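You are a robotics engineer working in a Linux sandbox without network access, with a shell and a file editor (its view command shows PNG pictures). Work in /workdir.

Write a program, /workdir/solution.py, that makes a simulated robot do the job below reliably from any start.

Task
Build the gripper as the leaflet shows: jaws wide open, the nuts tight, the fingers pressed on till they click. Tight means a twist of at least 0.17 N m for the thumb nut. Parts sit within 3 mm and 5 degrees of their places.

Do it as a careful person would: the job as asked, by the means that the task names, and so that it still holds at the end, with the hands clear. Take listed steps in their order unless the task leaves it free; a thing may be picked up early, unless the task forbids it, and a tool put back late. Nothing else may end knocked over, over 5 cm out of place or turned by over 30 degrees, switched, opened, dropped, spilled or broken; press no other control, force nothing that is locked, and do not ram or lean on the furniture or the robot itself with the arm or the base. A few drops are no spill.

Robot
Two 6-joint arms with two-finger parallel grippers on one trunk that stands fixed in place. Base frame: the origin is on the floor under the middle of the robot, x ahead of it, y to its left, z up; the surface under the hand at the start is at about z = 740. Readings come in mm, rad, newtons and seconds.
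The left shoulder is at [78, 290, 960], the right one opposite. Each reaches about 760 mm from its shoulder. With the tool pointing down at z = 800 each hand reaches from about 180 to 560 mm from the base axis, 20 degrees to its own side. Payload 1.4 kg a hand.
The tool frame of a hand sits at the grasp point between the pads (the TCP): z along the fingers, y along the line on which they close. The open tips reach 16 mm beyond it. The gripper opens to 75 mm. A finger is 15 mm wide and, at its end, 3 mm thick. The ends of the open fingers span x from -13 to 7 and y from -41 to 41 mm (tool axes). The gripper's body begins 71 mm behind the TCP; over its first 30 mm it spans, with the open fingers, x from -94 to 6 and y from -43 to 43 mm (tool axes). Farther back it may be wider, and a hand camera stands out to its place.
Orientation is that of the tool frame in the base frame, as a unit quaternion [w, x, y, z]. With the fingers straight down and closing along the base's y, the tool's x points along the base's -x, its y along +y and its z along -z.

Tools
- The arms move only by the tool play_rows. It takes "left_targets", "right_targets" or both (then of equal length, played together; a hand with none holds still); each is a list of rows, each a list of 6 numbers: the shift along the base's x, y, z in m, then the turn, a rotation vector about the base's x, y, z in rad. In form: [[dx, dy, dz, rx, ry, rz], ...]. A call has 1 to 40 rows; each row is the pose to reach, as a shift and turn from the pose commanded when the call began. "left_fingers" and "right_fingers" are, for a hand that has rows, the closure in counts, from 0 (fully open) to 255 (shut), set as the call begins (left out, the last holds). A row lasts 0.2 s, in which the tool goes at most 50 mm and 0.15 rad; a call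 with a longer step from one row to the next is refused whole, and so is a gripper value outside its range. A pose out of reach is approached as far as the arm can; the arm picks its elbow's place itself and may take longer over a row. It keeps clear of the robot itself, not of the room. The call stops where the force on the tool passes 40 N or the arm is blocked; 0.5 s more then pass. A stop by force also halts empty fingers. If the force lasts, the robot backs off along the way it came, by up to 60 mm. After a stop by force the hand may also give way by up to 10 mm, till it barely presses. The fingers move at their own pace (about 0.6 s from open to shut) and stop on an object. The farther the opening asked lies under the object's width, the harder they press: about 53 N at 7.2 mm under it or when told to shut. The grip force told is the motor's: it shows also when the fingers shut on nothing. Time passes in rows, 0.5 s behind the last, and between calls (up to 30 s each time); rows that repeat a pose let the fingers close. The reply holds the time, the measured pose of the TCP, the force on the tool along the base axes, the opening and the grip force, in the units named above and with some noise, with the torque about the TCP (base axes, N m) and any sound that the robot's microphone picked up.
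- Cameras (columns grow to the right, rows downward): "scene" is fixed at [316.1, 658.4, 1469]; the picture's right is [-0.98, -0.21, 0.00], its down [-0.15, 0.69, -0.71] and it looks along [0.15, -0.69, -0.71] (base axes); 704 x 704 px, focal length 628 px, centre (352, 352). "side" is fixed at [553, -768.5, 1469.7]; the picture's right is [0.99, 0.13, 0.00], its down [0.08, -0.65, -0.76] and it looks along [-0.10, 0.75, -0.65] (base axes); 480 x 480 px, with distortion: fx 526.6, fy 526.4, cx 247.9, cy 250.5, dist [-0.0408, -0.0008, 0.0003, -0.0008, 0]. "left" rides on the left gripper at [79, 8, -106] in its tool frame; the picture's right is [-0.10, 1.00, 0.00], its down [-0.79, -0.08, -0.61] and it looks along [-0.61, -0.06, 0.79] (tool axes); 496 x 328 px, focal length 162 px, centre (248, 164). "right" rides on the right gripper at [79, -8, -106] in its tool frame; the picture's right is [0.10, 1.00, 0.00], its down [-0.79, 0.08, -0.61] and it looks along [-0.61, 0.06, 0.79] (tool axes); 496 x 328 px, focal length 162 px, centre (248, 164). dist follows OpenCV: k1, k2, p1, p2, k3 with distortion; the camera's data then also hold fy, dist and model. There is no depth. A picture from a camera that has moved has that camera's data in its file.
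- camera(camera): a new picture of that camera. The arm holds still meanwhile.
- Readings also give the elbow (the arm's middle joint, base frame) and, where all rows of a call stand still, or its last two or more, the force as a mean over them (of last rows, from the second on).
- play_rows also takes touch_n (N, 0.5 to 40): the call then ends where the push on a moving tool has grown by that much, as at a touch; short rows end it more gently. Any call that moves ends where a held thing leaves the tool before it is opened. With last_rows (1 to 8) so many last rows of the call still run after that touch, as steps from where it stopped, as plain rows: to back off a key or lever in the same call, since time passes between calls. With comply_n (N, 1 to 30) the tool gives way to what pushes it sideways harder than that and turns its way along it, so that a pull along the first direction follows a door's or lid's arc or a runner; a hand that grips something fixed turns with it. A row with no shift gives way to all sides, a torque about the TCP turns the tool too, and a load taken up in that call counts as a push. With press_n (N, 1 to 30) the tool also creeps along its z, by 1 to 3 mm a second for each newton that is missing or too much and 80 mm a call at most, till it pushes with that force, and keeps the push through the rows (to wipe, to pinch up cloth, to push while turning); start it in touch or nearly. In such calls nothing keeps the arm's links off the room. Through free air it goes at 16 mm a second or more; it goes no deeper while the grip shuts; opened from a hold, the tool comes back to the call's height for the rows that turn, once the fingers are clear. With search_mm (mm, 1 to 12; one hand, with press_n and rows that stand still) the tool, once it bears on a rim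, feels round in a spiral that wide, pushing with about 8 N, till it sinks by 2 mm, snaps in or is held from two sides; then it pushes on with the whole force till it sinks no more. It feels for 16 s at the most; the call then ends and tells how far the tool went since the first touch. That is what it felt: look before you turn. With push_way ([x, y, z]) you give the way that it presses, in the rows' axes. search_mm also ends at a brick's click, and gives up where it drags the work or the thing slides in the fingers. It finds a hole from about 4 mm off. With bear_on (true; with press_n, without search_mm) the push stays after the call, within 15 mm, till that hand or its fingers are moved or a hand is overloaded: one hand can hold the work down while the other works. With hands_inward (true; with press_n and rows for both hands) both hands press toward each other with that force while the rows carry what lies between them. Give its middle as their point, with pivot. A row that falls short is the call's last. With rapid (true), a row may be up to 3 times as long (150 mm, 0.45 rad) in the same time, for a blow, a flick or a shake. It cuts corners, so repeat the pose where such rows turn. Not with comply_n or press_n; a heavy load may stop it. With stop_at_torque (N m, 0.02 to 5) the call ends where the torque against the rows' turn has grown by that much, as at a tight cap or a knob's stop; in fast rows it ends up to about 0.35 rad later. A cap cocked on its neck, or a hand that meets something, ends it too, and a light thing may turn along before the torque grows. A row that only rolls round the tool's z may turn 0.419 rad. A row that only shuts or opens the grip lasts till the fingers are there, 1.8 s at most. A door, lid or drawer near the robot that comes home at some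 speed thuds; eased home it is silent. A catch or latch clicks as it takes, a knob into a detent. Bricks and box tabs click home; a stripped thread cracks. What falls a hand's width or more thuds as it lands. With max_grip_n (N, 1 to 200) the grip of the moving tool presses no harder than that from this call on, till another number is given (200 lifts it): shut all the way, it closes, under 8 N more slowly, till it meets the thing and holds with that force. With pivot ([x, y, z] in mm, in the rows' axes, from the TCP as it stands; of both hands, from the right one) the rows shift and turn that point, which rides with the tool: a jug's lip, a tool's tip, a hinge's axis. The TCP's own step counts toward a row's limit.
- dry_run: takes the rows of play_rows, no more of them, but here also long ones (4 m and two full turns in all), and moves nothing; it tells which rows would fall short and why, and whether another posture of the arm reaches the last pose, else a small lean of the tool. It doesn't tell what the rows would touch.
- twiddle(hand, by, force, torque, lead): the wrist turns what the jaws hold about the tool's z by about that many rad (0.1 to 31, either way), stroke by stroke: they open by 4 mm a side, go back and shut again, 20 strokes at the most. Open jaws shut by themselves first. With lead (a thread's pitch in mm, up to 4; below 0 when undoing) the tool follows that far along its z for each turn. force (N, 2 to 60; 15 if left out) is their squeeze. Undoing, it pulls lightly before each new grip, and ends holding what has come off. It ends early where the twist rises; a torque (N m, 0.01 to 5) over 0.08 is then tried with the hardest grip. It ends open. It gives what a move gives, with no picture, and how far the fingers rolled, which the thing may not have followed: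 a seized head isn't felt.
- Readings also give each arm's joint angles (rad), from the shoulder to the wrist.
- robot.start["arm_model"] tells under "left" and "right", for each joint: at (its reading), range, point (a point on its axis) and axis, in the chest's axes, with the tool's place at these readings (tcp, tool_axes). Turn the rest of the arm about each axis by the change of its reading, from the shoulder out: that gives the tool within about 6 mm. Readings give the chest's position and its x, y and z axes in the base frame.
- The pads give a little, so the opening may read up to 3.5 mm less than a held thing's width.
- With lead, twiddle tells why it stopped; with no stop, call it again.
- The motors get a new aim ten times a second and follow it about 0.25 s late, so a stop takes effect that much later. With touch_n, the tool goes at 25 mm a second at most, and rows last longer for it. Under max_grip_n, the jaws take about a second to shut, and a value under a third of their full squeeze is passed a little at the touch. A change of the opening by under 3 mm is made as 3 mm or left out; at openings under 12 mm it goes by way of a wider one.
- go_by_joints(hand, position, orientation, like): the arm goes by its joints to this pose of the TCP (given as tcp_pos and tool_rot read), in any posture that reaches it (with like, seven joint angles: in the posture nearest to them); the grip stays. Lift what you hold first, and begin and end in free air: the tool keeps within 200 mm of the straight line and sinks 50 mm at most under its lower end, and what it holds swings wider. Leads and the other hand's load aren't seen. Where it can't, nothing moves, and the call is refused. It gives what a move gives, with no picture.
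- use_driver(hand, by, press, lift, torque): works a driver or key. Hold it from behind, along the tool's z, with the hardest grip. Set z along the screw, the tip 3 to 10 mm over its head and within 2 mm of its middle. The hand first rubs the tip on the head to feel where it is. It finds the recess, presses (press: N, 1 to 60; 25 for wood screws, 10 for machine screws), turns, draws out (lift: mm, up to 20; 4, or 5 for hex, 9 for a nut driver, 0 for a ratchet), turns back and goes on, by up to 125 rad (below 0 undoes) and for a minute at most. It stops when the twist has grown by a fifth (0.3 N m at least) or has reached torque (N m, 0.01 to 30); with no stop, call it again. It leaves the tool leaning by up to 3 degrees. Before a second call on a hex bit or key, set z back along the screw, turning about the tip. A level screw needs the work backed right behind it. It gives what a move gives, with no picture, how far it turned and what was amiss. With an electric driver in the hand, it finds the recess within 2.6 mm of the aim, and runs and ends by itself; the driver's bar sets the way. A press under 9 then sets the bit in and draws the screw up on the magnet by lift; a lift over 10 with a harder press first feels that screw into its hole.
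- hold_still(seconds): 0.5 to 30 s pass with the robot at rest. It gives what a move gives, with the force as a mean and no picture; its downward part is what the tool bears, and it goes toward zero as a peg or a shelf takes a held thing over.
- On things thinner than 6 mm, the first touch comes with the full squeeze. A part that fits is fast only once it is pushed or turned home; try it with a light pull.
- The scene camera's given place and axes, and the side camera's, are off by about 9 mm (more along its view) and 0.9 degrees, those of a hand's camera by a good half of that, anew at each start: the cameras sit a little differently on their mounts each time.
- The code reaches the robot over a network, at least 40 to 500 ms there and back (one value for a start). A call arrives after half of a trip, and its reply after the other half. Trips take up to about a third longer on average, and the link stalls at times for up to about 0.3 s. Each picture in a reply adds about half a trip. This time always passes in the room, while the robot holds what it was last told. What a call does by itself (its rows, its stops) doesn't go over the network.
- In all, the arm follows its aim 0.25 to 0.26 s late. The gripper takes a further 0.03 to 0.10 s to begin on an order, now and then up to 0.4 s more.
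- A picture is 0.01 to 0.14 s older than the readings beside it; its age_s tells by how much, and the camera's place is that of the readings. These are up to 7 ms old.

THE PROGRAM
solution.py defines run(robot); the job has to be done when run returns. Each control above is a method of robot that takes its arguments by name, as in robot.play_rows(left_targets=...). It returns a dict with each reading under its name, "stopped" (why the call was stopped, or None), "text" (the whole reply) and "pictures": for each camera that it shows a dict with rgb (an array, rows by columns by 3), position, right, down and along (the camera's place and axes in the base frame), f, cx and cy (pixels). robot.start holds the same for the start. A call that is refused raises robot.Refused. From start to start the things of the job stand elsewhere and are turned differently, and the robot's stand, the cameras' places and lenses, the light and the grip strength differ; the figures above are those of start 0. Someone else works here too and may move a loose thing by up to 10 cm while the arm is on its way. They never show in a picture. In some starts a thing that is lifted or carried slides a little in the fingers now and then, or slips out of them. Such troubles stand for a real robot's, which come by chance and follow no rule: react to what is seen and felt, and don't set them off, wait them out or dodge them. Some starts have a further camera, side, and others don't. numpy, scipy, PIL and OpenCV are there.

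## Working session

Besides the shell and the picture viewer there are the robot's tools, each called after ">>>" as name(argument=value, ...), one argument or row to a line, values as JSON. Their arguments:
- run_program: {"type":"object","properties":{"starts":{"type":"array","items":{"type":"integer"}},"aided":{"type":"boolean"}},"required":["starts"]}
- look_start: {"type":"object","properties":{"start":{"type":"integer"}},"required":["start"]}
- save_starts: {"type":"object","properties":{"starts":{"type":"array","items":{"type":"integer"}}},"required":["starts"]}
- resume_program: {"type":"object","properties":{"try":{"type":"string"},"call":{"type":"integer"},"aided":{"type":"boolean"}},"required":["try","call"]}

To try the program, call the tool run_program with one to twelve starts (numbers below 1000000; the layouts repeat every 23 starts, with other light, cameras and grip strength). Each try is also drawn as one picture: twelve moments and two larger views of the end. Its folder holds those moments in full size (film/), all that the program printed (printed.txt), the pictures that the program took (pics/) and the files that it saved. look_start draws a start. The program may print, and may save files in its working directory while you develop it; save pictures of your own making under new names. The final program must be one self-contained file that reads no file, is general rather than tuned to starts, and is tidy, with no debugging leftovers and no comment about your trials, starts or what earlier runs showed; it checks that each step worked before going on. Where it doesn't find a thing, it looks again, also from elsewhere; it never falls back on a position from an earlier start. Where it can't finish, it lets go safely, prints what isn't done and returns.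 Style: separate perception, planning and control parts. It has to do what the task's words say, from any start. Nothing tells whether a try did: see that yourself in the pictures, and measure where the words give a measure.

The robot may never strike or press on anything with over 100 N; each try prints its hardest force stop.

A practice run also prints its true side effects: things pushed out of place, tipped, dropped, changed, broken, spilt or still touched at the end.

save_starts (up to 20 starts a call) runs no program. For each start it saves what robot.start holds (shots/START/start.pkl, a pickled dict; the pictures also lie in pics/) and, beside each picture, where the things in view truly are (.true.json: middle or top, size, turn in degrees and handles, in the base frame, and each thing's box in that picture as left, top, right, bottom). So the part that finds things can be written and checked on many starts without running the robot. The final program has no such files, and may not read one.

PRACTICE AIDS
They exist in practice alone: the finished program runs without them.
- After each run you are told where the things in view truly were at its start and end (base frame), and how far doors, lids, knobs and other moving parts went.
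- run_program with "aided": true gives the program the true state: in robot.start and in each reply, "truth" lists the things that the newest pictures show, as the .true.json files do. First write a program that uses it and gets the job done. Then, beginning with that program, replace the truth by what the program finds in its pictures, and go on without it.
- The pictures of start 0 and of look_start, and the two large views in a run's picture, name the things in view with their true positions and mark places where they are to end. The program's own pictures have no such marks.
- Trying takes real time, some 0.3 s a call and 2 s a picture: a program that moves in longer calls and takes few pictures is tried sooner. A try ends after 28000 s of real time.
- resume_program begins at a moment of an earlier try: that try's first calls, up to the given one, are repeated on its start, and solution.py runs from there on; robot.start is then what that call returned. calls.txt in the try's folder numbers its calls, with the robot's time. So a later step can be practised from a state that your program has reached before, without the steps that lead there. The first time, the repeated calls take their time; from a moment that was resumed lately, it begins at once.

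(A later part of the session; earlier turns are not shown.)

```bash
cd /workdir; cat src/10_geometry.py src/20_shape.py
```

```text
import itertools
import math

import cv2
import numpy as np
from scipy.spatial.transform import Rotation

# ======================================================================================
# Geometry: poses are 4x4 matrices, lengths are in mm, angles in rad.
# ======================================================================================

TABLE_Z = 740.0
UP = np.array([0.0, 0.0, 1.0])
DEG = math.pi / 180
norm = np.linalg.norm


def rot_x(a):
    c, s = math.cos(a), math.sin(a)
    return np.array([[1, 0, 0], [0, c, -s], [0, s, c]])


def rot_y(a):
    c, s = math.cos(a), math.sin(a)
    return np.array([[c, 0, s], [0, 1, 0], [-s, 0, c]])


def rot_z(a):
    c, s = math.cos(a), math.sin(a)
    return np.array([[c, -s, 0], [s, c, 0], [0, 0, 1]])


def rot_exp(vector):
    return cv2.Rodrigues(np.asarray(vector, float))[0]


def rot_log(matrix):
    return Rotation.from_matrix(matrix).as_rotvec()


def pose(position=(0, 0, 0), rotation=None):
    result = np.eye(4)
    result[:3, 3] = position
    if rotation is not None:
        result[:3, :3] = rotation
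    return result


def inverse(frame):
    return pose(-frame[:3, :3].T @ frame[:3, 3], frame[:3, :3].T)


def apply(frame, points):
    return np.asarray(points, float) @ frame[:3, :3].T + frame[:3, 3]


def shifted(frame, offset):
    return pose(frame[:3, 3] + offset, frame[:3, :3])


def raised(frame, height):
    return shifted(frame, UP * height)


def twist(vector):
    """The pose made of a shift (first three numbers) and a rotation vector."""
    return pose(vector[:3], rot_exp(vector[3:]))


def untwist(frame):
    return np.r_[frame[:3, 3], rot_log(frame[:3, :3])]


def blend(start, end, share):
    turn = rot_log(end[:3, :3] @ start[:3, :3].T)
    return pose(start[:3, 3] + (end[:3, 3] - start[:3, 3]) * share, rot_exp(turn * share) @ start[:3, :3])


def heading(vector):
    return math.atan2(vector[1], vector[0])


def wrap(angle, period=2 * math.pi):
    return (angle + period / 2) % period - period / 2


def gap(first, second):
    """Horizontal distance between two poses."""
    return norm(first[:2, 3] - second[:2, 3])


def ramp(value, low, high):
    return np.clip((value - low) / (high - low), 0, 1)


# ======================================================================================
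# Shapes: unions of prisms and upright cylinders that can be ray-cast and outlined.
# ======================================================================================

MATERIALS = ("table", "steel", "plate", "gripper", "dark", "green", "yellow", "orange", "purple", "teal")
MATERIAL = {name: index for index, name in enumerate(MATERIALS)}
MAX_PLANES = 8


class Shape:
    def __init__(self, material, spacing=1.5):
        self.material, self.spacing = material, spacing
        self._prisms, self._cylinders, self._holes, self._edges, self._surface = [], [], [], [], []

    def _count(self, length, spacing):
        return max(1, int(length / spacing + 0.377))

    def _add_edge(self, start, end, material):
        length = norm(end - start)
        self._surface += [start + (end - start) * s for s in np.linspace(0, 1, self._count(length, 5) + 1)]
        count = self._count(length, self.spacing)
        for share in (np.arange(count) + 0.5) / count:
            self._edges.append(np.r_[start + (end - start) * share, (end - start) / length, material])

    def _add_circle(self, x, y, radius, z, material):
        count = self._count(2 * math.pi * radius, self.spacing)
        for angle in np.arange(count) * 2 * math.pi / count:
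            c, s = math.cos(angle), math.sin(angle)
            self._edges.append(np.array([x + radius * c, y + radius * s, z, -s, c, 0, material]))

    def prism(self, polygon, low, high, frame=np.eye(4), material=None):
        """A convex polygon, drawn out along the z axis of `frame`."""
        material = MATERIAL[material or self.material]
        bottom = apply(frame, [(x, y, low) for x, y in polygon])
        top = apply(frame, [(x, y, high) for x, y in polygon])
        axis, middle = frame[:3, 2], (bottom.mean(0) + top.mean(0)) / 2
        planes = [np.r_[axis, axis @ top[0]], np.r_[-axis, -axis @ bottom[0]]]
        for i in range(len(polygon)):
            normal = np.cross(top[i] - top[i - 1], axis)
            normal *= np.sign(normal @ (top[i] - middle)) / norm(normal)
            planes.append(np.r_[normal, normal @ top[i]])
            for start, end in ((top[i - 1], top[i]), (bottom[i - 1], bottom[i]), (bottom[i], top[i])):
                self._add_edge(start, end, material)
        self._prisms.append((planes + planes[:1] * (MAX_PLANES - len(planes)), material))
        return self

    def box(self, x0, x1, y0, y1, z0, z1, **options):
        return self.prism([(x0, y0), (x1, y0), (x1, y1), (x0, y1)], z0, z1, **options)

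    def cylinder(self, x, y, radius, low, high, material=None):
        material = MATERIAL[material or self.material]
        self._cylinders.append((x, y, radius, low, high, material))
        for z in (low, high):
            self._add_circle(x, y, radius, z, material)
            self._surface += [(x + radius * math.cos(a), y + radius * math.sin(a), z) for a in np.arange(12) * 30 * DEG]
        return self

    def hole(self, x, y, radius, z):
        """The rim of a bore; it is outlined but hides nothing."""
        self._add_circle(x, y, radius, z, -1)
        return self

    def finish(self):
        self.planes = np.array([p for p, _ in self._prisms]).reshape(-1, MAX_PLANES, 4)
        self.cylinders = np.array(self._cylinders).reshape(-1, 6)
        self.materials = np.array([m for _, m in self._prisms] + [c[5] for c in self._cylinders])
        self.edges, self.surface = np.array(self._edges), np.array(self._surface)
        self.low, self.high = self.surface.min(0), self.surface.max(0)
        self.middle = (self.low + self.high) / 2
        self.radius = norm(self.surface - self.middle, axis=1).max() + 1
        return self

    def outline(self, eye):
        """Rows of point, direction and material along all edges, with the cylinders' contours as seen from `eye`."""
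        rows = [self.edges]
        for x, y, radius, low, high, material in self.cylinders:
            towards = eye[:2] - (x, y)
            spread = math.acos(min(1, radius / max(norm(towards), 1e-6)))
            count = self._count(high - low, self.spacing)
            for angle in (heading(towards) + spread, heading(towards) - spread):
                line = np.tile([x + radius * math.cos(angle), y + radius * math.sin(angle), 0, 0, 0, 1, material], (count, 1))
                line[:, 2] = low + (high - low) * (np.arange(count) + 0.5) / count
                rows.append(line)
        return np.concatenate(rows)

    def cast(self, eye, rays, shrink=0.0):
        """For rays from `eye`: the multiple of each ray at which it first hits, and the material and normal there."""
        depths, normals = [], []
        if len(self.planes):
            along = (rays @ self.planes[:, :, :3].reshape(-1, 3).T).reshape(len(rays), -1, MAX_PLANES)
            along[np.abs(along) < 1e-9] = 1e-9
            cross = (self.planes[:, :, 3] - shrink - self.planes[:, :, :3] @ eye) / along
            entries = np.where(along < 0, cross, -np.inf)
            enter, leave = entries.max(2), np.where(along > 0, cross, np.inf).min(2)
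            depths.append(np.where((enter < leave) & (enter > 0), enter, np.inf))
            normals.append(self.planes[np.arange(len(self.planes)), entries.argmax(2), :3])
        if len(self.cylinders):
            offset, radius = eye[:2] - self.cylinders[:, :2], self.cylinders[:, 2] - shrink
            a = (rays[:, :2] ** 2).sum(1)[:, None] + 1e-12
            b = rays[:, :2] @ offset.T
            square = b * b - a * ((offset ** 2).sum(1) - radius ** 2)
            root = np.sqrt(np.maximum(square, 0))
            caps = (self.cylinders[:, 3:5] + (shrink, -shrink) - eye[2]) / (rays[:, 2, None, None] + 1e-12)
            wall = (-b - root) / a
            enter, leave = np.maximum(wall, caps.min(2)), np.minimum((-b + root) / a, caps.max(2))
            depths.append(np.where((square > 0) & (enter < leave) & (enter > 0), enter, np.inf))
            normal = np.zeros(enter.shape + (3,))
            normal[..., :2] = (offset + wall[..., None] * rays[:, None, :2]) / radius[:, None]
            normal[enter > wall] = UP
            normals.append(normal)
        depths, normals = np.concatenate(depths, 1), np.concatenate(normals, 1)
        rows, first = np.arange(len(rays)), depths.argmin(1)
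        return depths[rows, first], self.materials[first], normals[rows, first]

    def distance(self, points):
        """A lower bound of each point's distance from the shape; negative inside."""
        result = np.full(len(points), np.inf)
        if len(self.planes):
            sides = (points @ self.planes[:, :, :3].reshape(-1, 3).T).reshape(len(points), -1, MAX_PLANES)
            result = (sides - self.planes[:, :, 3]).max(2).min(1)
        for x, y, radius, low, high, _ in self.cylinders:
            radial = np.hypot(points[:, 0] - x, points[:, 1] - y) - radius
            result = np.minimum(result, np.maximum(radial, np.maximum(low - points[:, 2], points[:, 2] - high)))
        return result


def cast_rays(bodies, eye, rays, shrink=0.0):
    """Ray-cast a list of (shape, pose): depth, material, normal and index of the body hit (-1 for none)."""
    depth, material = np.full(len(rays), np.inf), np.zeros(len(rays), int)
    normal, owner = np.zeros((len(rays), 3)), np.full(len(rays), -1)
    units = rays / norm(rays, axis=1)[:, None]
    for index, (shape, frame) in enumerate(bodies):
        centre = apply(frame, shape.middle) - eye
        near = np.flatnonzero(centre @ centre - np.maximum(units @ centre, 0) ** 2 < shape.radius ** 2)
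        if not len(near):
            continue
        hit, kind, facing = shape.cast(apply(inverse(frame), eye), rays[near] @ frame[:3, :3], shrink)
        closer = hit < depth[near]
        rows = near[closer]
        depth[rows], material[rows], owner[rows] = hit[closer], kind[closer], index
        normal[rows] = facing[closer] @ frame[:3, :3].T
    return depth, material, normal, owner
```

```bash
cd /workdir; cat src/40_vision.py; cat dev.py tools.py truth.py
```

```text
# ======================================================================================
# Perception, part 1: pictures, and fitting a shape's edges to them.
# ======================================================================================

HUES = {"green": (115, 28), "yellow": (44, 13), "orange": (17, 13), "purple": (276, 35), "teal": (172, 24)}
TABLE_TINT = np.array([0.93, 1.0, 1.04], np.float32)


class Picture:
    """One image with the pose of its camera and a mask of the pixels that the robot's own hand leaves free."""

    def __init__(self, data, camera):
        self.rgb = data["rgb"].astype(np.float32)
        self.f, self.centre = data["f"], np.array([data["cx"], data["cy"]]) - 0.5
        self.camera = camera
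        self.free = np.ones(self.rgb.shape[:2], np.uint8)
        self._maps = {}
        coarse = self.rgb[::4, ::4].reshape(-1, 3) + 1
        bluish = coarse[(coarse[:, 2] > 1.01 * coarse[:, 0]) & (coarse[:, 0] > 0.7 * coarse[:, 2])
                        & (coarse[:, 1] > coarse[:, 0]) & (coarse[:, 1] > 40)]
        table = np.median(bluish, axis=0) if len(bluish) > 200 else np.median(coarse) * TABLE_TINT
        self.balance = (TABLE_TINT / table).astype(np.float32)

    def project(self, points):
        local = apply(inverse(self.camera), points)
        return self.centre + self.f * local[..., :2] / np.maximum(local[..., 2:], 1e-3)

    def rays(self, pixels):
        flat = (np.asarray(pixels, float) - self.centre) / self.f
        return np.concatenate([flat, np.ones(flat.shape[:-1] + (1,))], -1) @ self.camera[:3, :3].T

    def on_plane(self, pixels, z):
        rays, eye = self.rays(pixels), self.camera[:3, 3]
        return eye + rays * ((z - eye[2]) / np.minimum(rays[..., 2:], -1e-3))

    def usable(self, pixels, border=3):
        height, width = self.free.shape
        u, v = np.clip(pixels[..., 0], -1, width), np.clip(pixels[..., 1], -1, height)
        inside = (u >= border) & (u < width - 1 - border) & (v >= border) & (v < height - 1 - border)
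        return inside & (self.free[np.rint(v * inside).astype(int), np.rint(u * inside).astype(int)] > 0)

    def likeness(self, material):
        """How much each pixel looks like the material, from 0 to 1."""
        if material not in self._maps:
            if "hsv" not in self._maps:
                self._maps["hsv"] = cv2.cvtColor(cv2.GaussianBlur(self.rgb, (0, 0), 0.5) * self.balance, cv2.COLOR_RGB2HSV)
            hue, saturation, value = cv2.split(self._maps["hsv"])
            if material in HUES:
                middle, width = HUES[material]
                away = np.abs((hue - middle + 180) % 360 - 180)
                found = ramp(away, 1.3 * width, 0.7 * width) * ramp(saturation, 0.22, 0.42) * ramp(saturation * value, 0.04, 0.1)
            else:
                found = ramp(value, 0.62, 0.36) * ramp(saturation * value, 0.16, 0.09)
            self._maps[material] = found.astype(np.float32)
        return self._maps[material]


def lookup(image, pixels):
    """Bilinear samples of an image at an array of pixels (rows x columns x 2)."""
    return cv2.remap(image, pixels.astype(np.float32), None, cv2.INTER_LINEAR, borderMode=cv2.BORDER_REPLICATE)


class Outline:
    """The visible edge samples of some bodies in a picture. Normals point away from the body's own material."""

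    def __init__(self, picture, bodies, others=(), creases=False):
        eye, rows, index = picture.camera[:3, 3], [], []
        for number, (shape, frame) in enumerate(bodies):
            local = shape.outline(apply(inverse(frame), eye))
            rows.append(np.c_[apply(frame, local[:, :3]), local[:, 3:6] @ frame[:3, :3].T, local[:, 6]])
            index.append(np.c_[np.full(len(local), number), np.arange(len(local))])
        rows, index = np.concatenate(rows), np.concatenate(index)
        scene = list(bodies) + list(others)
        keep = picture.usable(picture.project(rows[:, :3])) & ((rows[:, 6] >= MATERIAL["gripper"]) | (rows[:, 6] < 0))
        rows, index = rows[keep], index[keep]
        keep = cast_rays(scene, eye, rows[:, :3] - eye, 0.15)[0] > 1
        rows, index = rows[keep], index[keep]
        pixels = picture.project(rows[:, :3])
        tangents = picture.project(rows[:, :3] + 0.1 * rows[:, 3:6]) - pixels
        stretch = norm(tangents, axis=1) + 1e-9
        normals = np.c_[tangents[:, 1], -tangents[:, 0]] / stretch[:, None]
        sides = np.concatenate([pixels - 0.9 * normals, pixels + 0.9 * normals])
        _, material, facing, _ = cast_rays(scene, eye, picture.rays(sides))
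        material, facing = material.reshape(2, -1), facing.reshape(2, -1, 3)
        own, rim = rows[:, 6].astype(int), rows[:, 6] < 0
        own[rim] = material[0, rim]
        inside = material == own
        normals[inside[1] & ~inside[0]] *= -1
        beyond = np.where(inside[0], material[1], material[0])
        contour = (inside[0] != inside[1]) & ~((own == MATERIAL["dark"]) & (beyond == MATERIAL["gripper"]))
        crease = inside.all(0) & (rim | ((facing[0] * facing[1]).sum(1) < 0.6)) & (own > MATERIAL["dark"])
        keep = contour | (crease & creases)
        self.points, self.pixels, self.normals = rows[keep, :3], pixels[keep], normals[keep]
        self.material, self.contour, self.index = own[keep], contour[keep], index[keep]
        self.weight = np.minimum(1, 10 * stretch[keep])

    def __len__(self):
        return len(self.points)

    def _likeness(self, picture, pixels):
        result = np.zeros(pixels.shape[:2], np.float32)
        for material in np.unique(self.material):
            rows = self.material == material
            result[rows] = lookup(picture.likeness(MATERIALS[material]), pixels[rows])
        return result

    def evidence(self, picture, shifts):
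        """For each shift of the whole outline: how well the material lies just inside it and not just outside."""
        moved = self.pixels[:, None] + shifts[None]
        step = 1.5 * self.normals[:, None]
        contrast = self._likeness(picture, moved - step) - self._likeness(picture, moved + step)
        weight = self.weight * self.contour
        return weight @ contrast / (weight.sum() + 1e-6)

    def best_shift(self, picture, reach):
        """The shift in pixels, at most `reach`, that lays the outline best on the picture, and its evidence."""
        stride = 1.0 if reach < 6 else 1.5
        steps = np.arange(-int(reach / stride), int(reach / stride) + 1) * stride
        shifts = np.stack(np.meshgrid(steps, steps), -1).reshape(-1, 2)
        score = self.evidence(picture, shifts)
        best = np.argmax(score - 0.04 * (shifts ** 2).sum(1) / reach ** 2)
        return shifts[best], score[best]

    def candidates(self, picture, reach):
        """Up to three edges along each sample's normal: their offsets in pixels and their credibility."""
        offsets = np.arange(-reach - 2, reach + 2.01, 0.5)
        line = self.pixels[:, None] + offsets[None, :, None] * self.normals[:, None]
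        along = np.c_[-self.normals[:, 1], self.normals[:, 0]][:, None] * 0.7
        profile = (lookup(picture.rgb, line - along) + lookup(picture.rgb, line) + lookup(picture.rgb, line + along)) / 3
        profile = (profile[:, :-2] + 2 * profile[:, 1:-1] + profile[:, 2:]) / 4
        slope = norm(profile[:, 2:] - profile[:, :-2], axis=2)
        left, middle, right = slope[:, 1:-3], slope[:, 2:-2], slope[:, 3:-1]
        like = self._likeness(picture, line)
        inner, outer = like[:, 1:-7], like[:, 7:-1]
        plain = (self.material <= MATERIAL["dark"])[:, None]
        level = profile.sum(2) + 15
        darker = ramp(level[:, 6:] / level[:, :-6], 1.15, 1.7) * (0.3 + 0.7 * inner)
        fitting = np.where(plain, darker, ramp(inner - outer, 0.1, 0.6))
        fitting = np.where(self.contour[:, None], fitting, 0.6 * np.maximum(inner, outer))
        score = fitting * ramp(middle, 5, 16) * ((middle >= left) & (middle > right))
        place = offsets[4:-4] + 0.25 * (left - right) / np.minimum(left - 2 * middle + right, -1e-6)
        order = np.argsort(-score, axis=1)[:, :3]
        return np.take_along_axis(place, order, 1), np.take_along_axis(score, order, 1)


class Fit:
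    """Result of `fit_pose`: the pose, its covariance in the pose's own axes, and the share of edges that agree."""

    def __init__(self, frame, covariance, agreement=0.0, samples=0):
        self.pose, self.covariance, self.agreement, self.samples = frame, covariance, agreement, samples

    def good(self, agreement=0.6, samples=12):
        return self.agreement >= agreement and self.samples >= samples


def spread(shift, turn):
    """Covariance of a pose from standard deviations in mm and degrees."""
    return np.diag(np.r_[np.ones(3) * shift, np.ones(3) * np.asarray(turn) * DEG] ** 2)


def pixel_jacobian(picture, frame, points):
    """How the pixels of points that ride on `frame` move with a twist in the frame's axes (points x 2 x 6)."""
    to_camera = inverse(picture.camera) @ frame
    local = apply(inverse(frame), points)
    seen = apply(to_camera, local)
    shift = picture.f / seen[:, 2, None, None] * (to_camera[:2, :3] - (seen[:, :2] / seen[:, 2:])[:, :, None] * to_camera[2, :3])
    return np.concatenate([shift, np.cross(local[:, None], shift)], 2)


def fit_pose(picture, bodies, frame, covariance, others=(), search=0.0, reaches=(4, 2)):
    """Move `frame`, on which the (shape, pose) `bodies` ride, until their edges lie on the picture's."""
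    start, prior = frame, np.linalg.inv(covariance)
    result = Fit(frame, covariance)

    def outline_at(creases):
        return Outline(picture, [(shape, frame @ offset) for shape, offset in bodies], others, creases)

    if search:
        outline = outline_at(False)
        if len(outline) < 6:
            return result
        shift, _ = outline.best_shift(picture, search)
        jacobian = pixel_jacobian(picture, frame, outline.points).reshape(-1, 6)
        weight = 2.0 / len(outline)
        frame = frame @ twist(np.linalg.solve(prior + weight * jacobian.T @ jacobian,
                                              weight * jacobian.T @ np.tile(shift, len(outline))))
    for reach in reaches:
        outline = outline_at(reach <= 2)
        if len(outline) < 6:
            return result
        places, scores = outline.candidates(picture, reach)
        jacobian = np.einsum("nij,ni->nj", pixel_jacobian(picture, frame, outline.points), outline.normals)
        drift, step, rows = untwist(inverse(start) @ frame), np.zeros(6), np.arange(len(outline))
        trust = 6.0 / (1 + len(outline) / 250)
        for width in np.r_[np.geomspace(0.7 * reach, 0.45, 7), 0.45]:
            misses = places - (jacobian @ step)[:, None]
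            votes = scores / (1 + (misses / width) ** 2) ** 2
            best = votes.argmax(1)
            weight = votes[rows, best] * outline.weight * trust
            information = prior + jacobian.T @ (jacobian * weight[:, None])
            step = np.linalg.solve(information, jacobian.T @ (weight * places[rows, best]) - prior @ drift)
        frame = frame @ twist(step)
    agrees = ((np.abs(misses) < 0.8) & (scores > 0.25)).any(1)[outline.contour]
    return Fit(frame, np.linalg.inv(information), agrees.mean() if len(agrees) else 0.0, len(agrees))


import glob,pickle,json,sys
def source(upto='99',skip=()):
    return ''.join(open(f).read() for f in sorted(glob.glob('/workdir/src/[0-9]*.py')) if f.split('/')[-1][:2]<=upto and f.split('/')[-1][:2] not in skip)
for _f in sorted(glob.glob('/workdir/src/[0-9]*.py')): exec(compile(open(_f).read(),_f,'exec'))
np.set_printoptions(precision=2,suppress=True,linewidth=200)
import tools
from tools import sheet,bright,pics
def given(p): return pose(p['position'],np.array([p['right'],p['down'],p['along']]).T)
def draw(pic,bodies,others=(),fx=4,box=None,pad=12,creases=True,gamma=.7):
    o=Outline(pic,bodies,others,creases)
    if box is None:
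        px=np.concatenate([pic.project(apply(f,s.surface)) for s,f in bodies])
        H,W=pic.free.shape
        x0,y0=np.clip(px.min(0)-pad,0,[W-20,H-20]).astype(int);x1,y1=np.clip(px.max(0)+pad,[x0+20,y0+20],[W,H]).astype(int)
    else: x0,y0,x1,y1=box
    if fx>50: fx=fx/max(x1-x0,y1-y0)
    im=cv2.resize(bright(pic.rgb[y0:y1,x0:x1],gamma),None,fx=fx,fy=fx,interpolation=cv2.INTER_CUBIC)
    for p,c in zip(o.pixels,o.contour):
        u=((p-[x0,y0]+.5)*fx-.5)*16
        cv2.circle(im,(int(u[0]),int(u[1])),18,(255,255,255) if c else (0,0,255),-1,cv2.LINE_AA,4)
    return im
import sys;sys.path.insert(0,'/workdir/exp')
from base import *
import glob,json
def sheet(ims,cols,name='v/a.png',fx=1,labels=None):
    out=[]
    for k,im in enumerate(ims):
        im=np.ascontiguousarray(im)
        if fx!=1: im=cv2.resize(im,None,fx=fx,fy=fx,interpolation=cv2.INTER_CUBIC if fx>1 else cv2.INTER_AREA)
        else: im=im.copy()
        cv2.putText(im,str(labels[k] if labels else k),(3,14),0,.5,(255,255,0),1);out.append(im)
    H=max(i.shape[0] for i in out);W=max(i.shape[1] for i in out)
    out=[np.pad(i,((0,H-i.shape[0]),(0,W-i.shape[1]),(0,0))) for i in out]
    while len(out)%cols: out.append(out[0]*0)
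    cv2.imwrite(name,np.vstack([np.hstack(out[r:r+cols]) for r in range(0,len(out),cols)])[:,:,::-1])
def pics(run):
    L=pickle.load(open(f'runs/{run}/log.pkl','rb'));out=[]
    for e in L:
        if e['kind']=='pic':
            p=dict(e['o']['pictures'][e['cam']]);p.update({k:v for k,v in e.items() if k not in('o',)});p['truth']=e['o'].get('truth');out.append(p)
    return out
def bright(im,g=.7): return (255*(im/255.)**g).astype(np.uint8)
import json, glob, numpy as np
def things(i, folder='shots'):
    out=[]
    for f in sorted(glob.glob(f'{folder}/{i}/pics/000_*.true.json')):
        for t in json.load(open(f))['things']:
            if not any(o['name']==t['name'] and o['centre']==t['centre'] for o in out): out.append(t)
    return sorted(out,key=lambda t:t['name'])
```

```bash
cd /workdir; cat models0.py t4.py exp/base.py exp/e2.py
```

```text
from dev import *
def palm(p):
    s=Shape('dark',2.5)
    s.box(-88,88,-62,62,0,p['pt'],material='plate')
    s.cylinder(0,0,4,p['pt'],24,'steel')
    for k in (0,np.pi):
        F=pose(rotation=rot_z(k))
        s.box(p['r0'],p['r1'],-p['rw'],p['rw'],p['pt'],p['rh'],frame=F)
        s.box(p['s0'],p['s1'],p['sy0'],p['sy1'],p['pt'],p['sh'],frame=F)
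        s.box(p['k0'],p['k1'],p['ky0'],p['ky1'],p['pt'],p['kh'],frame=F)
        s.box(-p['k1'],-p['k0'],p['ky0'],p['ky1'],p['pt'],p['kh'],frame=F)
    for x in (-27,27):
        for y in (-47,47):
            s.cylinder(x,y,5,p['pt'],22,'steel');s.cylinder(x,y,3,22,40,'steel')
    return s.finish()
PALM=dict(pt=8,r0=24,r1=79,rw=12.5,rh=12,s0=65,s1=70,sy0=20,sy1=38,sh=18,k0=45,k1=52,ky0=42,ky1=60,kh=21)
def hide(pic):
    pic.free[:]=1
    cv2.fillPoly(pic.free,[np.int32([(200,135),(215,135),(215,235),(285,235),(280,128),(300,128),(430,235),(400,328),(120,328),(95,235)])],0)
def generic(o,picture,reach):
    offsets=np.arange(-reach-2,reach+2.01,.5)
    line=o.pixels[:,None]+offsets[None,:,None]*o.normals[:,None]
    along=np.c_[-o.normals[:,1],o.normals[:,0]][:,None]
    pr=sum(lookup(picture.rgb,line+k*along) for k in(-1,0,1))/3
    pr=(pr[:,:-2]+2*pr[:,1:-1]+pr[:,2:])/4;sl=norm(pr[:,2:]-pr[:,:-2],axis=2)
    l,m,r=sl[:,1:-3],sl[:,2:-2],sl[:,3:-1]
    sc=ramp(m,4,20)*((m>=l)&(m>r));pl=offsets[4:-4]+.25*(l-r)/np.minimum(l-2*m+r,-1e-6)
    k=np.argsort(-sc,1)[:,:3];return np.take_along_axis(pl,k,1),np.take_along_axis(sc,k,1)
def bundle(make,par,free,views,reaches,sig=3,gen=(),verbose=True):
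    """views: dicts pic,T,T0,cov,others"""
    par=dict(par);p0=dict(par);K=len(free)
    for reach in reaches:
        S=make(par);D=[make({**par,k:par[k]+1e-4}) for k in free];data=[]
        for v in views:
            o=Outline(v['pic'],[(S,v['T'])],v.get('others',()),reach<=2)
            if len(o)<8: continue
            pl,sc=o.candidates(v['pic'],reach)
            if gen:
                g=np.isin(o.material,[MATERIAL[m] for m in gen]);a,b=generic(o,v['pic'],reach);pl[g]=a[g];sc[g]=b[g]
            PJ=np.einsum('nij,ni->nj',pixel_jacobian(v['pic'],v['T'],o.points),o.normals)
            eye=apply(inverse(v['T']),v['pic'].camera[:3,3]);base=S.outline(eye)[o.index[:,1],:3]
            Jp=np.array([(((d.outline(eye)[o.index[:,1],:3]-base)/1e-4)*PJ[:,:3]).sum(1) for d in D]).T.reshape(len(o),K)
            data.append([v,o,pl,sc,PJ,Jp,np.zeros(6)])
        dp=np.zeros(K)
        for width in np.r_[np.geomspace(.7*reach,max(.45,reach/5),6)]:
            H=np.eye(K)/sig**2;g=-np.array([par[k]-p0[k] for k in free])/sig**2;back=[];res=[]
            for d in data:
                v,o,pl,sc,PJ,Jp,st=d;mi=pl-(PJ@st+Jp@dp)[:,None];vo=sc/(1+(mi/width)**2)**2;b=vo.argmax(1);r=np.arange(len(o))
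                w=vo[r,b]*o.weight*4;y=pl[r,b];Pi=np.linalg.inv(v['cov'])
                A=np.linalg.inv(Pi+PJ.T@(PJ*w[:,None]));B=PJ.T@(Jp*w[:,None]);c=PJ.T@(w*y)-Pi@untwist(inverse(v['T0'])@v['T'])
                H+=Jp.T@(Jp*w[:,None])-B.T@A@B;g+=Jp.T@(w*y)-B.T@A@c;back.append((A,B,c));res.append(np.where(sc[r,b]>.2,mi[r,b],9)[o.contour]);v['agree']=(abs(res[-1])<.8).mean()
            dp=np.linalg.solve(H,g)
            for d,(A,B,c) in zip(data,back): d[6]=A@(c-B@dp)
        for d in data: d[0]['T']=d[0]['T']@twist(d[6])
        for k,x in zip(free,dp): par[k]+=x
        res=np.concatenate(res)
        if verbose: print(reach,'agree %.2f med %.3f'%((abs(res)<.8).mean(),np.median(abs(res))),end='; ')
    print();print({k:round(float(par[k]),2) for k in par});print('sd',dict(zip(free,np.sqrt(np.diag(np.linalg.inv(H))).round(2).tolist())))
    return par
YZX=pose(rotation=np.array([[0,0,1],[1,0,0],[0,1,0.]]))
def rack(p):
    s=Shape('orange')
    s.box(-p['L'],p['L'],p['yb'],p['yr'],0,p['h'])
    s.box(-p['L'],p['bx'],p['yr'],p['by'],0,p['h'])
    s.box(p['px0'],p['px1'],p['py0'],p['py1'],p['h'],p['ph'])
    s.box(p['tx']-p['tw'],p['tx']+p['tw'],p['ty']-p['tv'],p['ty']+p['tv'],p['ph'],p['th'])
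    for i in range(12):
        x=p['x0']+i*p['pitch']
        s.prism([(x-p['wb'],p['yr']),(x+p['wb'],p['yr']),(x+p['wt'],p['yt']),(x-p['wt'],p['yt'])],0,p['h'])
    return s.finish()
RACK=dict(L=56,yb=-12,yr=6.3,h=11,bx=-38,by=12,px0=-55,px1=-39,py0=-4,py1=12,ph=18,tx=-47,ty=4,tw=6,tv=6,th=35,x0=-34,pitch=7.854,wb=3,wt=.8,yt=12)
def finger(p):
    s=Shape('teal')
    s.box(-p['w'],p['w'],-21,p['y1'],0,p['h1'])
    s.box(-p['w2'],p['w2'],p['y1'],p['y2'],0,p['h2'])
    s.box(p['tx']-p['tw'],p['tx']+p['tw'],p['ty']-p['tv'],p['ty']+p['tv'],p['h2'],p['h'])
    a=[(-p['sw'],p['sy']-p['sv']),(p['sw'],p['sy']-p['sv']),(p['sw'],p['sy']+p['sv']),(-p['sw'],p['sy']+p['sv'])]
    for i in range(4): s._add_edge(np.r_[a[i-1],0],np.r_[a[i],0],-1)
    return s.finish()
FINGER=dict(w=10,w2=10,y1=-1,y2=21,h1=20,h2=42,tx=0,tw=6,ty=10,tv=7,h=61,sw=6,sv=6,sy=-11)
def pad(p): return Shape('dark').box(-p['a'],p['a'],-p['b'],p['b'],0,p['h']).finish()
PAD=dict(a=10,b=12,h=27)
def keeper(p): 
    a,b,c=p['a'],p['b'],1.0
    return Shape('purple').prism([(a,b-c),(a-c,b),(c-a,b),(-a,b-c),(-a,c-b),(c-a,-b),(a-c,-b),(a,c-b)],0,p['h']).hole(p['x'],p['y'],p['r'],p['h']).hole(-p['x'],p['y'],p['r'],p['h']).finish()
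def keeper(p): return Shape('purple').box(-p['a'],p['a'],-p['b'],p['b'],0,p['h']).hole(p['x'],p['y'],p['r'],p['h']).hole(-p['x'],p['y'],p['r'],p['h']).finish()
KEEPER=dict(a=54,b=15.5,h=6,x=27,y=0,r=3.3)
def wheel(p): return Shape('green').cylinder(0,0,p['R'],0,p['h']).hole(0,0,p['r'],p['h']).finish()
WHEEL=dict(R=10,h=12,r=5.4)
def nut(p): return Shape('yellow').cylinder(0,0,p['R'],p['h0'],p['h']).cylinder(0,0,p['R0'],0,p['h0']).hole(0,0,p['r'],p['h']).finish()
NUT=dict(R=12,h=14,h0=5,R0=6,r=3)
def pinion(p):
    s=Shape('yellow').cylinder(0,0,p['R0'],0,p['h']).hole(0,0,p['r'],p['h'])
    for i in range(12): s.prism([(p['R0']-.4,-p['wb']),(p['R'],-p['wt']),(p['R'],p['wt']),(p['R0']-.4,p['wb'])],0,p['h'],frame=pose(rotation=rot_z(i*np.pi/6)))
    return s.finish()
PINION=dict(R0=12,R=17.5,wb=2.3,wt=.8,h=12,r=4.2)
from models0 import *
Q=[p for r in ('005_start12','005_start5') for p in pics(r)]
PIC=[]
for p in Q: pic=Picture(p,given(p));hide(pic);PIC.append(pic)
def views(name,S,hyp,dmax=170,thr=.5):
    V=[]
    for p,pic in zip(Q,PIC):
        for t in p['truth']:
            if t['name']!=name or norm(t['centre']-p['position'])>dmax or not pic.usable(pic.project(np.array(t['centre'],float)),15): continue
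            fs=[(fit_pose(pic,[(S,np.eye(4))],T,spread(10,(1.5,1.5,3)),search=25,reaches=(6,4,3)),T) for T in hyp(t)]
            f,T=max(fs,key=lambda a:a[0].agreement)
            if f.good(thr,25): V.append(dict(pic=pic,T=f.pose,T0=T,cov=spread(15,(2,2,5)),k=[a[0] for a in fs].index(f),d=norm(t['centre']-p['position'])))
    print(name,len(V),[v['k'] for v in V]);return sorted(V,key=lambda v:v['d'])
flat=lambda t:[pose(t['centre'][:2]+[t['foot_top_z'][0]],rot_z(t['yaw']*DEG))]
lying=lambda t:[pose(t['centre'],rot_z(t['yaw']*DEG+k*np.pi/2)@rot_y(s*np.pi/2))@pose((0,0,-30.5)) for k in range(4) for s in (1,-1)]
ims=[];out={}
for name,make,par,fixed,hyp,thr in [('toothed rack',rack,RACK,('L','yb'),flat,.35),('gripper finger',finger,FINGER,('w',),lying,.5),('finger pad',pad,PAD,('b',),flat,.6),('keeper strip',keeper,KEEPER,('a',),flat,.6),('guide wheel',wheel,WHEEL,('R',),flat,.6),('thumb nut',nut,NUT,('R',),flat,.6),('pinion',pinion,PINION,('R',),flat,.4)]:
    if len(sys.argv)>1 and name.split()[-1] not in sys.argv: continue
    V=views(name,make(par),hyp,thr=thr)
    par=bundle(make,par,[k for k in par if k not in fixed],V,(5,4,3,3,2,2,2),verbose=False);print(np.array([v['agree'] for v in V]))
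    pickle.dump(([{k:x for k,x in v.items() if k!='pic'}|{'i':PIC.index(v['pic'])} for v in V],par),open(f'v/{name}.pkl','wb'))
    ims+=[draw(v['pic'],[(make(par),v['T'])],fx=380,pad=6) for v in V[:5 if 'rack' not in name and 'gripper' not in name else 10]]
sheet(ims,5)
import numpy as np, pickle, cv2, time
from scipy.spatial.transform import Rotation as Rot
np.set_printoptions(precision=3,suppress=True,linewidth=200)
def rx(a): c,s=np.cos(a),np.sin(a); return np.array([[1,0,0],[0,c,-s],[0,s,c]])
def ry(a): c,s=np.cos(a),np.sin(a); return np.array([[c,0,s],[0,1,0],[-s,0,c]])
def rz(a): c,s=np.cos(a),np.sin(a); return np.array([[c,-s,0],[s,c,0],[0,0,1]])
def quat(q): return Rot.from_quat([q[1],q[2],q[3],q[0]]).as_matrix()
def toquat(R): q=Rot.from_matrix(R).as_quat(); return [float(q[3]),float(q[0]),float(q[1]),float(q[2])]
def logm(R): return Rot.from_matrix(R).as_rotvec()
def expm(w): return Rot.from_rotvec(w).as_matrix()
def pose(R,p):
    T=np.eye(4);T[:3,:3]=R;T[:3,3]=p;return T
def inv(T): return pose(T[:3,:3].T,-T[:3,:3].T@T[:3,3])
SH={'left':np.array([60.,300,960]),'right':np.array([60.,-300,960])}
SG={'left':1,'right':-1}
def uni(h,j):
    g=SG[h]; return np.array([-g*j[0],j[1],j[3],j[4],g*(j[5]-np.pi/2),-g*j[6]])
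def raw(h,q):
    g=SG[h]; return [float(v) for v in (-g*q[0],q[1],0,q[2],q[3],g*q[4]+np.pi/2,-g*q[5])]
def fk(h,q):
    a=q[1]+q[2];b=a+q[3]
    p=np.array([20.,0,0])+ry(q[1])@[0,0,264]+ry(a)@[-60,0,245]+ry(b)@[0,0,74]
    R=rz(q[0])@ry(b)@rx(-q[4])@rz(q[5])
    return pose(R,SH[h]+rz(q[0])@p+R@[44,0,166.3])
LO=np.array([-2.5,-1.53,.035,-1.535,-1.53,-2.059]);HI=np.array([2.5,2.05,3.05,1.535,1.53,2.059])
def ik(h,T):
    R=T[:3,:3];W=T[:3,3]-R@[44,0,166.3]-SH[h]
    yaw=np.arctan2(W[1],W[0]);M=rz(-yaw)@R
    s=np.arcsin(np.clip(M[1,2],-1,1));b=np.arctan2(M[0,2],M[2,2])%(2*np.pi)
    N=rx(s)@ry(-b)@M;rho=np.arctan2(N[1,0],N[0,0])
    r=np.hypot(W[0],W[1])-20-74*np.sin(b);z=W[2]-74*np.cos(b)
    L=np.hypot(245,60);c=(r*r+z*z-264**2-L*L)/(2*264*L)
    if abs(c)>1: return None
    e=np.arccos(c);q2=np.arctan2(r,z)-np.arctan2(L*np.sin(e),264+L*np.cos(e));q3=e+np.arctan2(60,245)
    return np.array([yaw,q2,q3,b-q2-q3,s,rho])
DOWN=np.diag([-1.,1,-1])
def tool(h,p,tilt=0,roll=0,side=0):
    d=np.array(p,float)-SH[h];az=np.arctan2(d[1],d[0])
    return pose(rz(az)@rx(np.radians(side))@ry(-np.radians(tilt))@DOWN@rz(np.radians(roll)),p)
def readT(o,h): return pose(quat(o[h+'_tool_rot']),o[h+'_tcp_pos'])
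class Rig:
    def __init__(s,robot):
        s.r=robot;s.o=robot.start;s.log=[];s.cmd={h:readT(s.o,h) for h in SH};s.rec('start',s.o)
    def rec(s,k,o,**kw):
        s.log.append(dict(kind=k,o=o,last=s.o,cmd={h:s.cmd[h].copy() for h in SH},wall=time.time(),**kw))
    def jump(s,h,T):
        s.o=s.r.go_by_joints(hand=h,position=[float(v) for v in T[:3,3]],orientation=toquat(T[:3,:3]));s.cmd[h]=T.copy();s.rec('jump',s.o);return s.o
    def path(s,h,Ts,fingers=None,**kw):
        C=s.cmd[h];rows=[[float(v) for v in np.r_[(T[:3,3]-C[:3,3])/1000,logm(T[:3,:3]@C[:3,:3].T)]] for T in Ts]
        a={h+'_targets':rows};a.update(kw)
        if fingers is not None: a[h+'_fingers']=int(fingers)
        s.o=s.r.play_rows(**a);s.cmd[h]=Ts[-1].copy();s.rec('rows',s.o,hand=h,kw=kw,fingers=fingers)
        if s.o['stopped']: print('STOP',s.o['stopped'])
        for k in s.o:
            if 'reach' in k: print(k,s.o[k])
        return s.o
    def line(s,h,T,step=40,hold=1,**kw):
        C=s.cmd[h];d=T[:3,3]-C[:3,3];w=logm(T[:3,:3]@C[:3,:3].T)
        n=int(max(np.linalg.norm(d)/step,np.linalg.norm(w)/.12))+1
        return s.path(h,[pose(expm(w*k/n)@C[:3,:3],C[:3,3]+d*k/n) for k in range(1,n+1)]+[T]*hold,**kw)
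    def jline(s,h,T,hold=1,**kw):
        a=ik(h,s.cmd[h]);b=ik(h,T);n=int(np.abs(b-a).sum()/.1)+2
        n=min(n,38)
        return s.path(h,[fk(h,a+(b-a)*k/n) for k in range(1,n+1)]+[T]*hold,**kw)
    def pic(s,c,**kw):
        o=s.r.camera(camera=c);s.rec('pic',o,cam=c,**kw);return o['pictures'][c]
    def q(s,h): return uni(h,s.o[h+'_joint angles'])
    def save(s): pickle.dump(s.log,open('log.pkl','wb'))
def jac(h,q):
    T=fk(h,q);J=np.zeros((6,6))
    for i in range(6):
        d=np.zeros(6);d[i]=1e-5;U=fk(h,q+d);J[:3,i]=(U[:3,3]-T[:3,3])/1e-5;J[3:,i]=logm(U[:3,:3]@T[:3,:3].T)/1e-5
    return J
def camT(p): return pose(np.array([p['right'],p['down'],p['along']]).T,p['position'])
def mount(h):
    g=SG[h];a=np.array([-.6090,-.0600*g,.7908]);a/=np.linalg.norm(a);r=np.cross([0,0,-1.],a);r/=np.linalg.norm(r)
    r=r*np.sign(r[1]);return pose(np.array([r,np.cross(a,r),a]).T,[79,8*g,-105.5])
def run(robot):
    g=Rig(robot);tr=robot.start['truth'];rng=np.random.default_rng(0)
    home={h:tool(h,[300,SG[h]*400,950]) for h in SH}
    for h in SH: g.jline(h,home[h])
    def view(h,c,tilt,roll,zt,row,side=0,name=''):
        c=np.array(c,float)
        T=tool(h,c,tilt,roll,side);C=T@mount(h)
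        d=C[:3,:3]@[0,(row-164)/162,1];d/=np.linalg.norm(d)
        zc=C[2,3]-T[2,3]
        zt=max(zt,800-zc)
        s=(zt+zc-c[2])/-d[2]
        if s<0 or s>260: return
        T[:3,3]+=c-d*s-C[:3,3]
        q=ik(h,T)
        if q is None or (q<LO).any() or (q>HI).any(): print('skip',h,name,tilt,roll);return
        g.jline(h,T,hold=2);g.pic(h,name=name,target=c)
    for h in SH:
        for t in tr:
            c=np.array(t['centre']);d=np.linalg.norm((c-SH[h])[:2]);n=t['name']
            if n=='gripper palm':
                for roll in (-100,-50,0,50,100): view(h,c,rng.uniform(-5,10),roll,800,80,rng.uniform(-10,10),n)
                for roll in (50,0,-50): view(h,c,30,roll,810,90,0,n)
                for roll,sd in ((-30,25),(30,-25)): view(h,c,0,roll,830,90,sd,n)
                view(h,c,0,0,900,60,0,n)
        done=set()
        for t in sorted(tr,key=lambda t:np.linalg.norm((np.array(t['centre'])-SH[h])[:2])):
            c=np.array(t['centre']);n=t['name']
            if n=='gripper palm' or n in done or (h=='left')!=(n in('toothed rack','gripper finger','finger pad')): continue
            done.add(n)
            C=g.cmd[h].copy();C[2,3]=max(C[2,3],850);g.line(h,C)
            for tilt,roll,sd in ((35,0,0),(10,70,-25),(10,70,25),(0,0,0),(10,-70,25),(10,-70,-25)): view(h,c,tilt,roll,800,70,sd,n)
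        C=g.cmd[h].copy();C[2,3]=880;g.line(h,C)
        g.jline(h,home[h])
        for f in (0,128,185,255):
            g.path(h,[home[h]]*3,fingers=f);g.pic(h,name='fingers')
    g.save()
```

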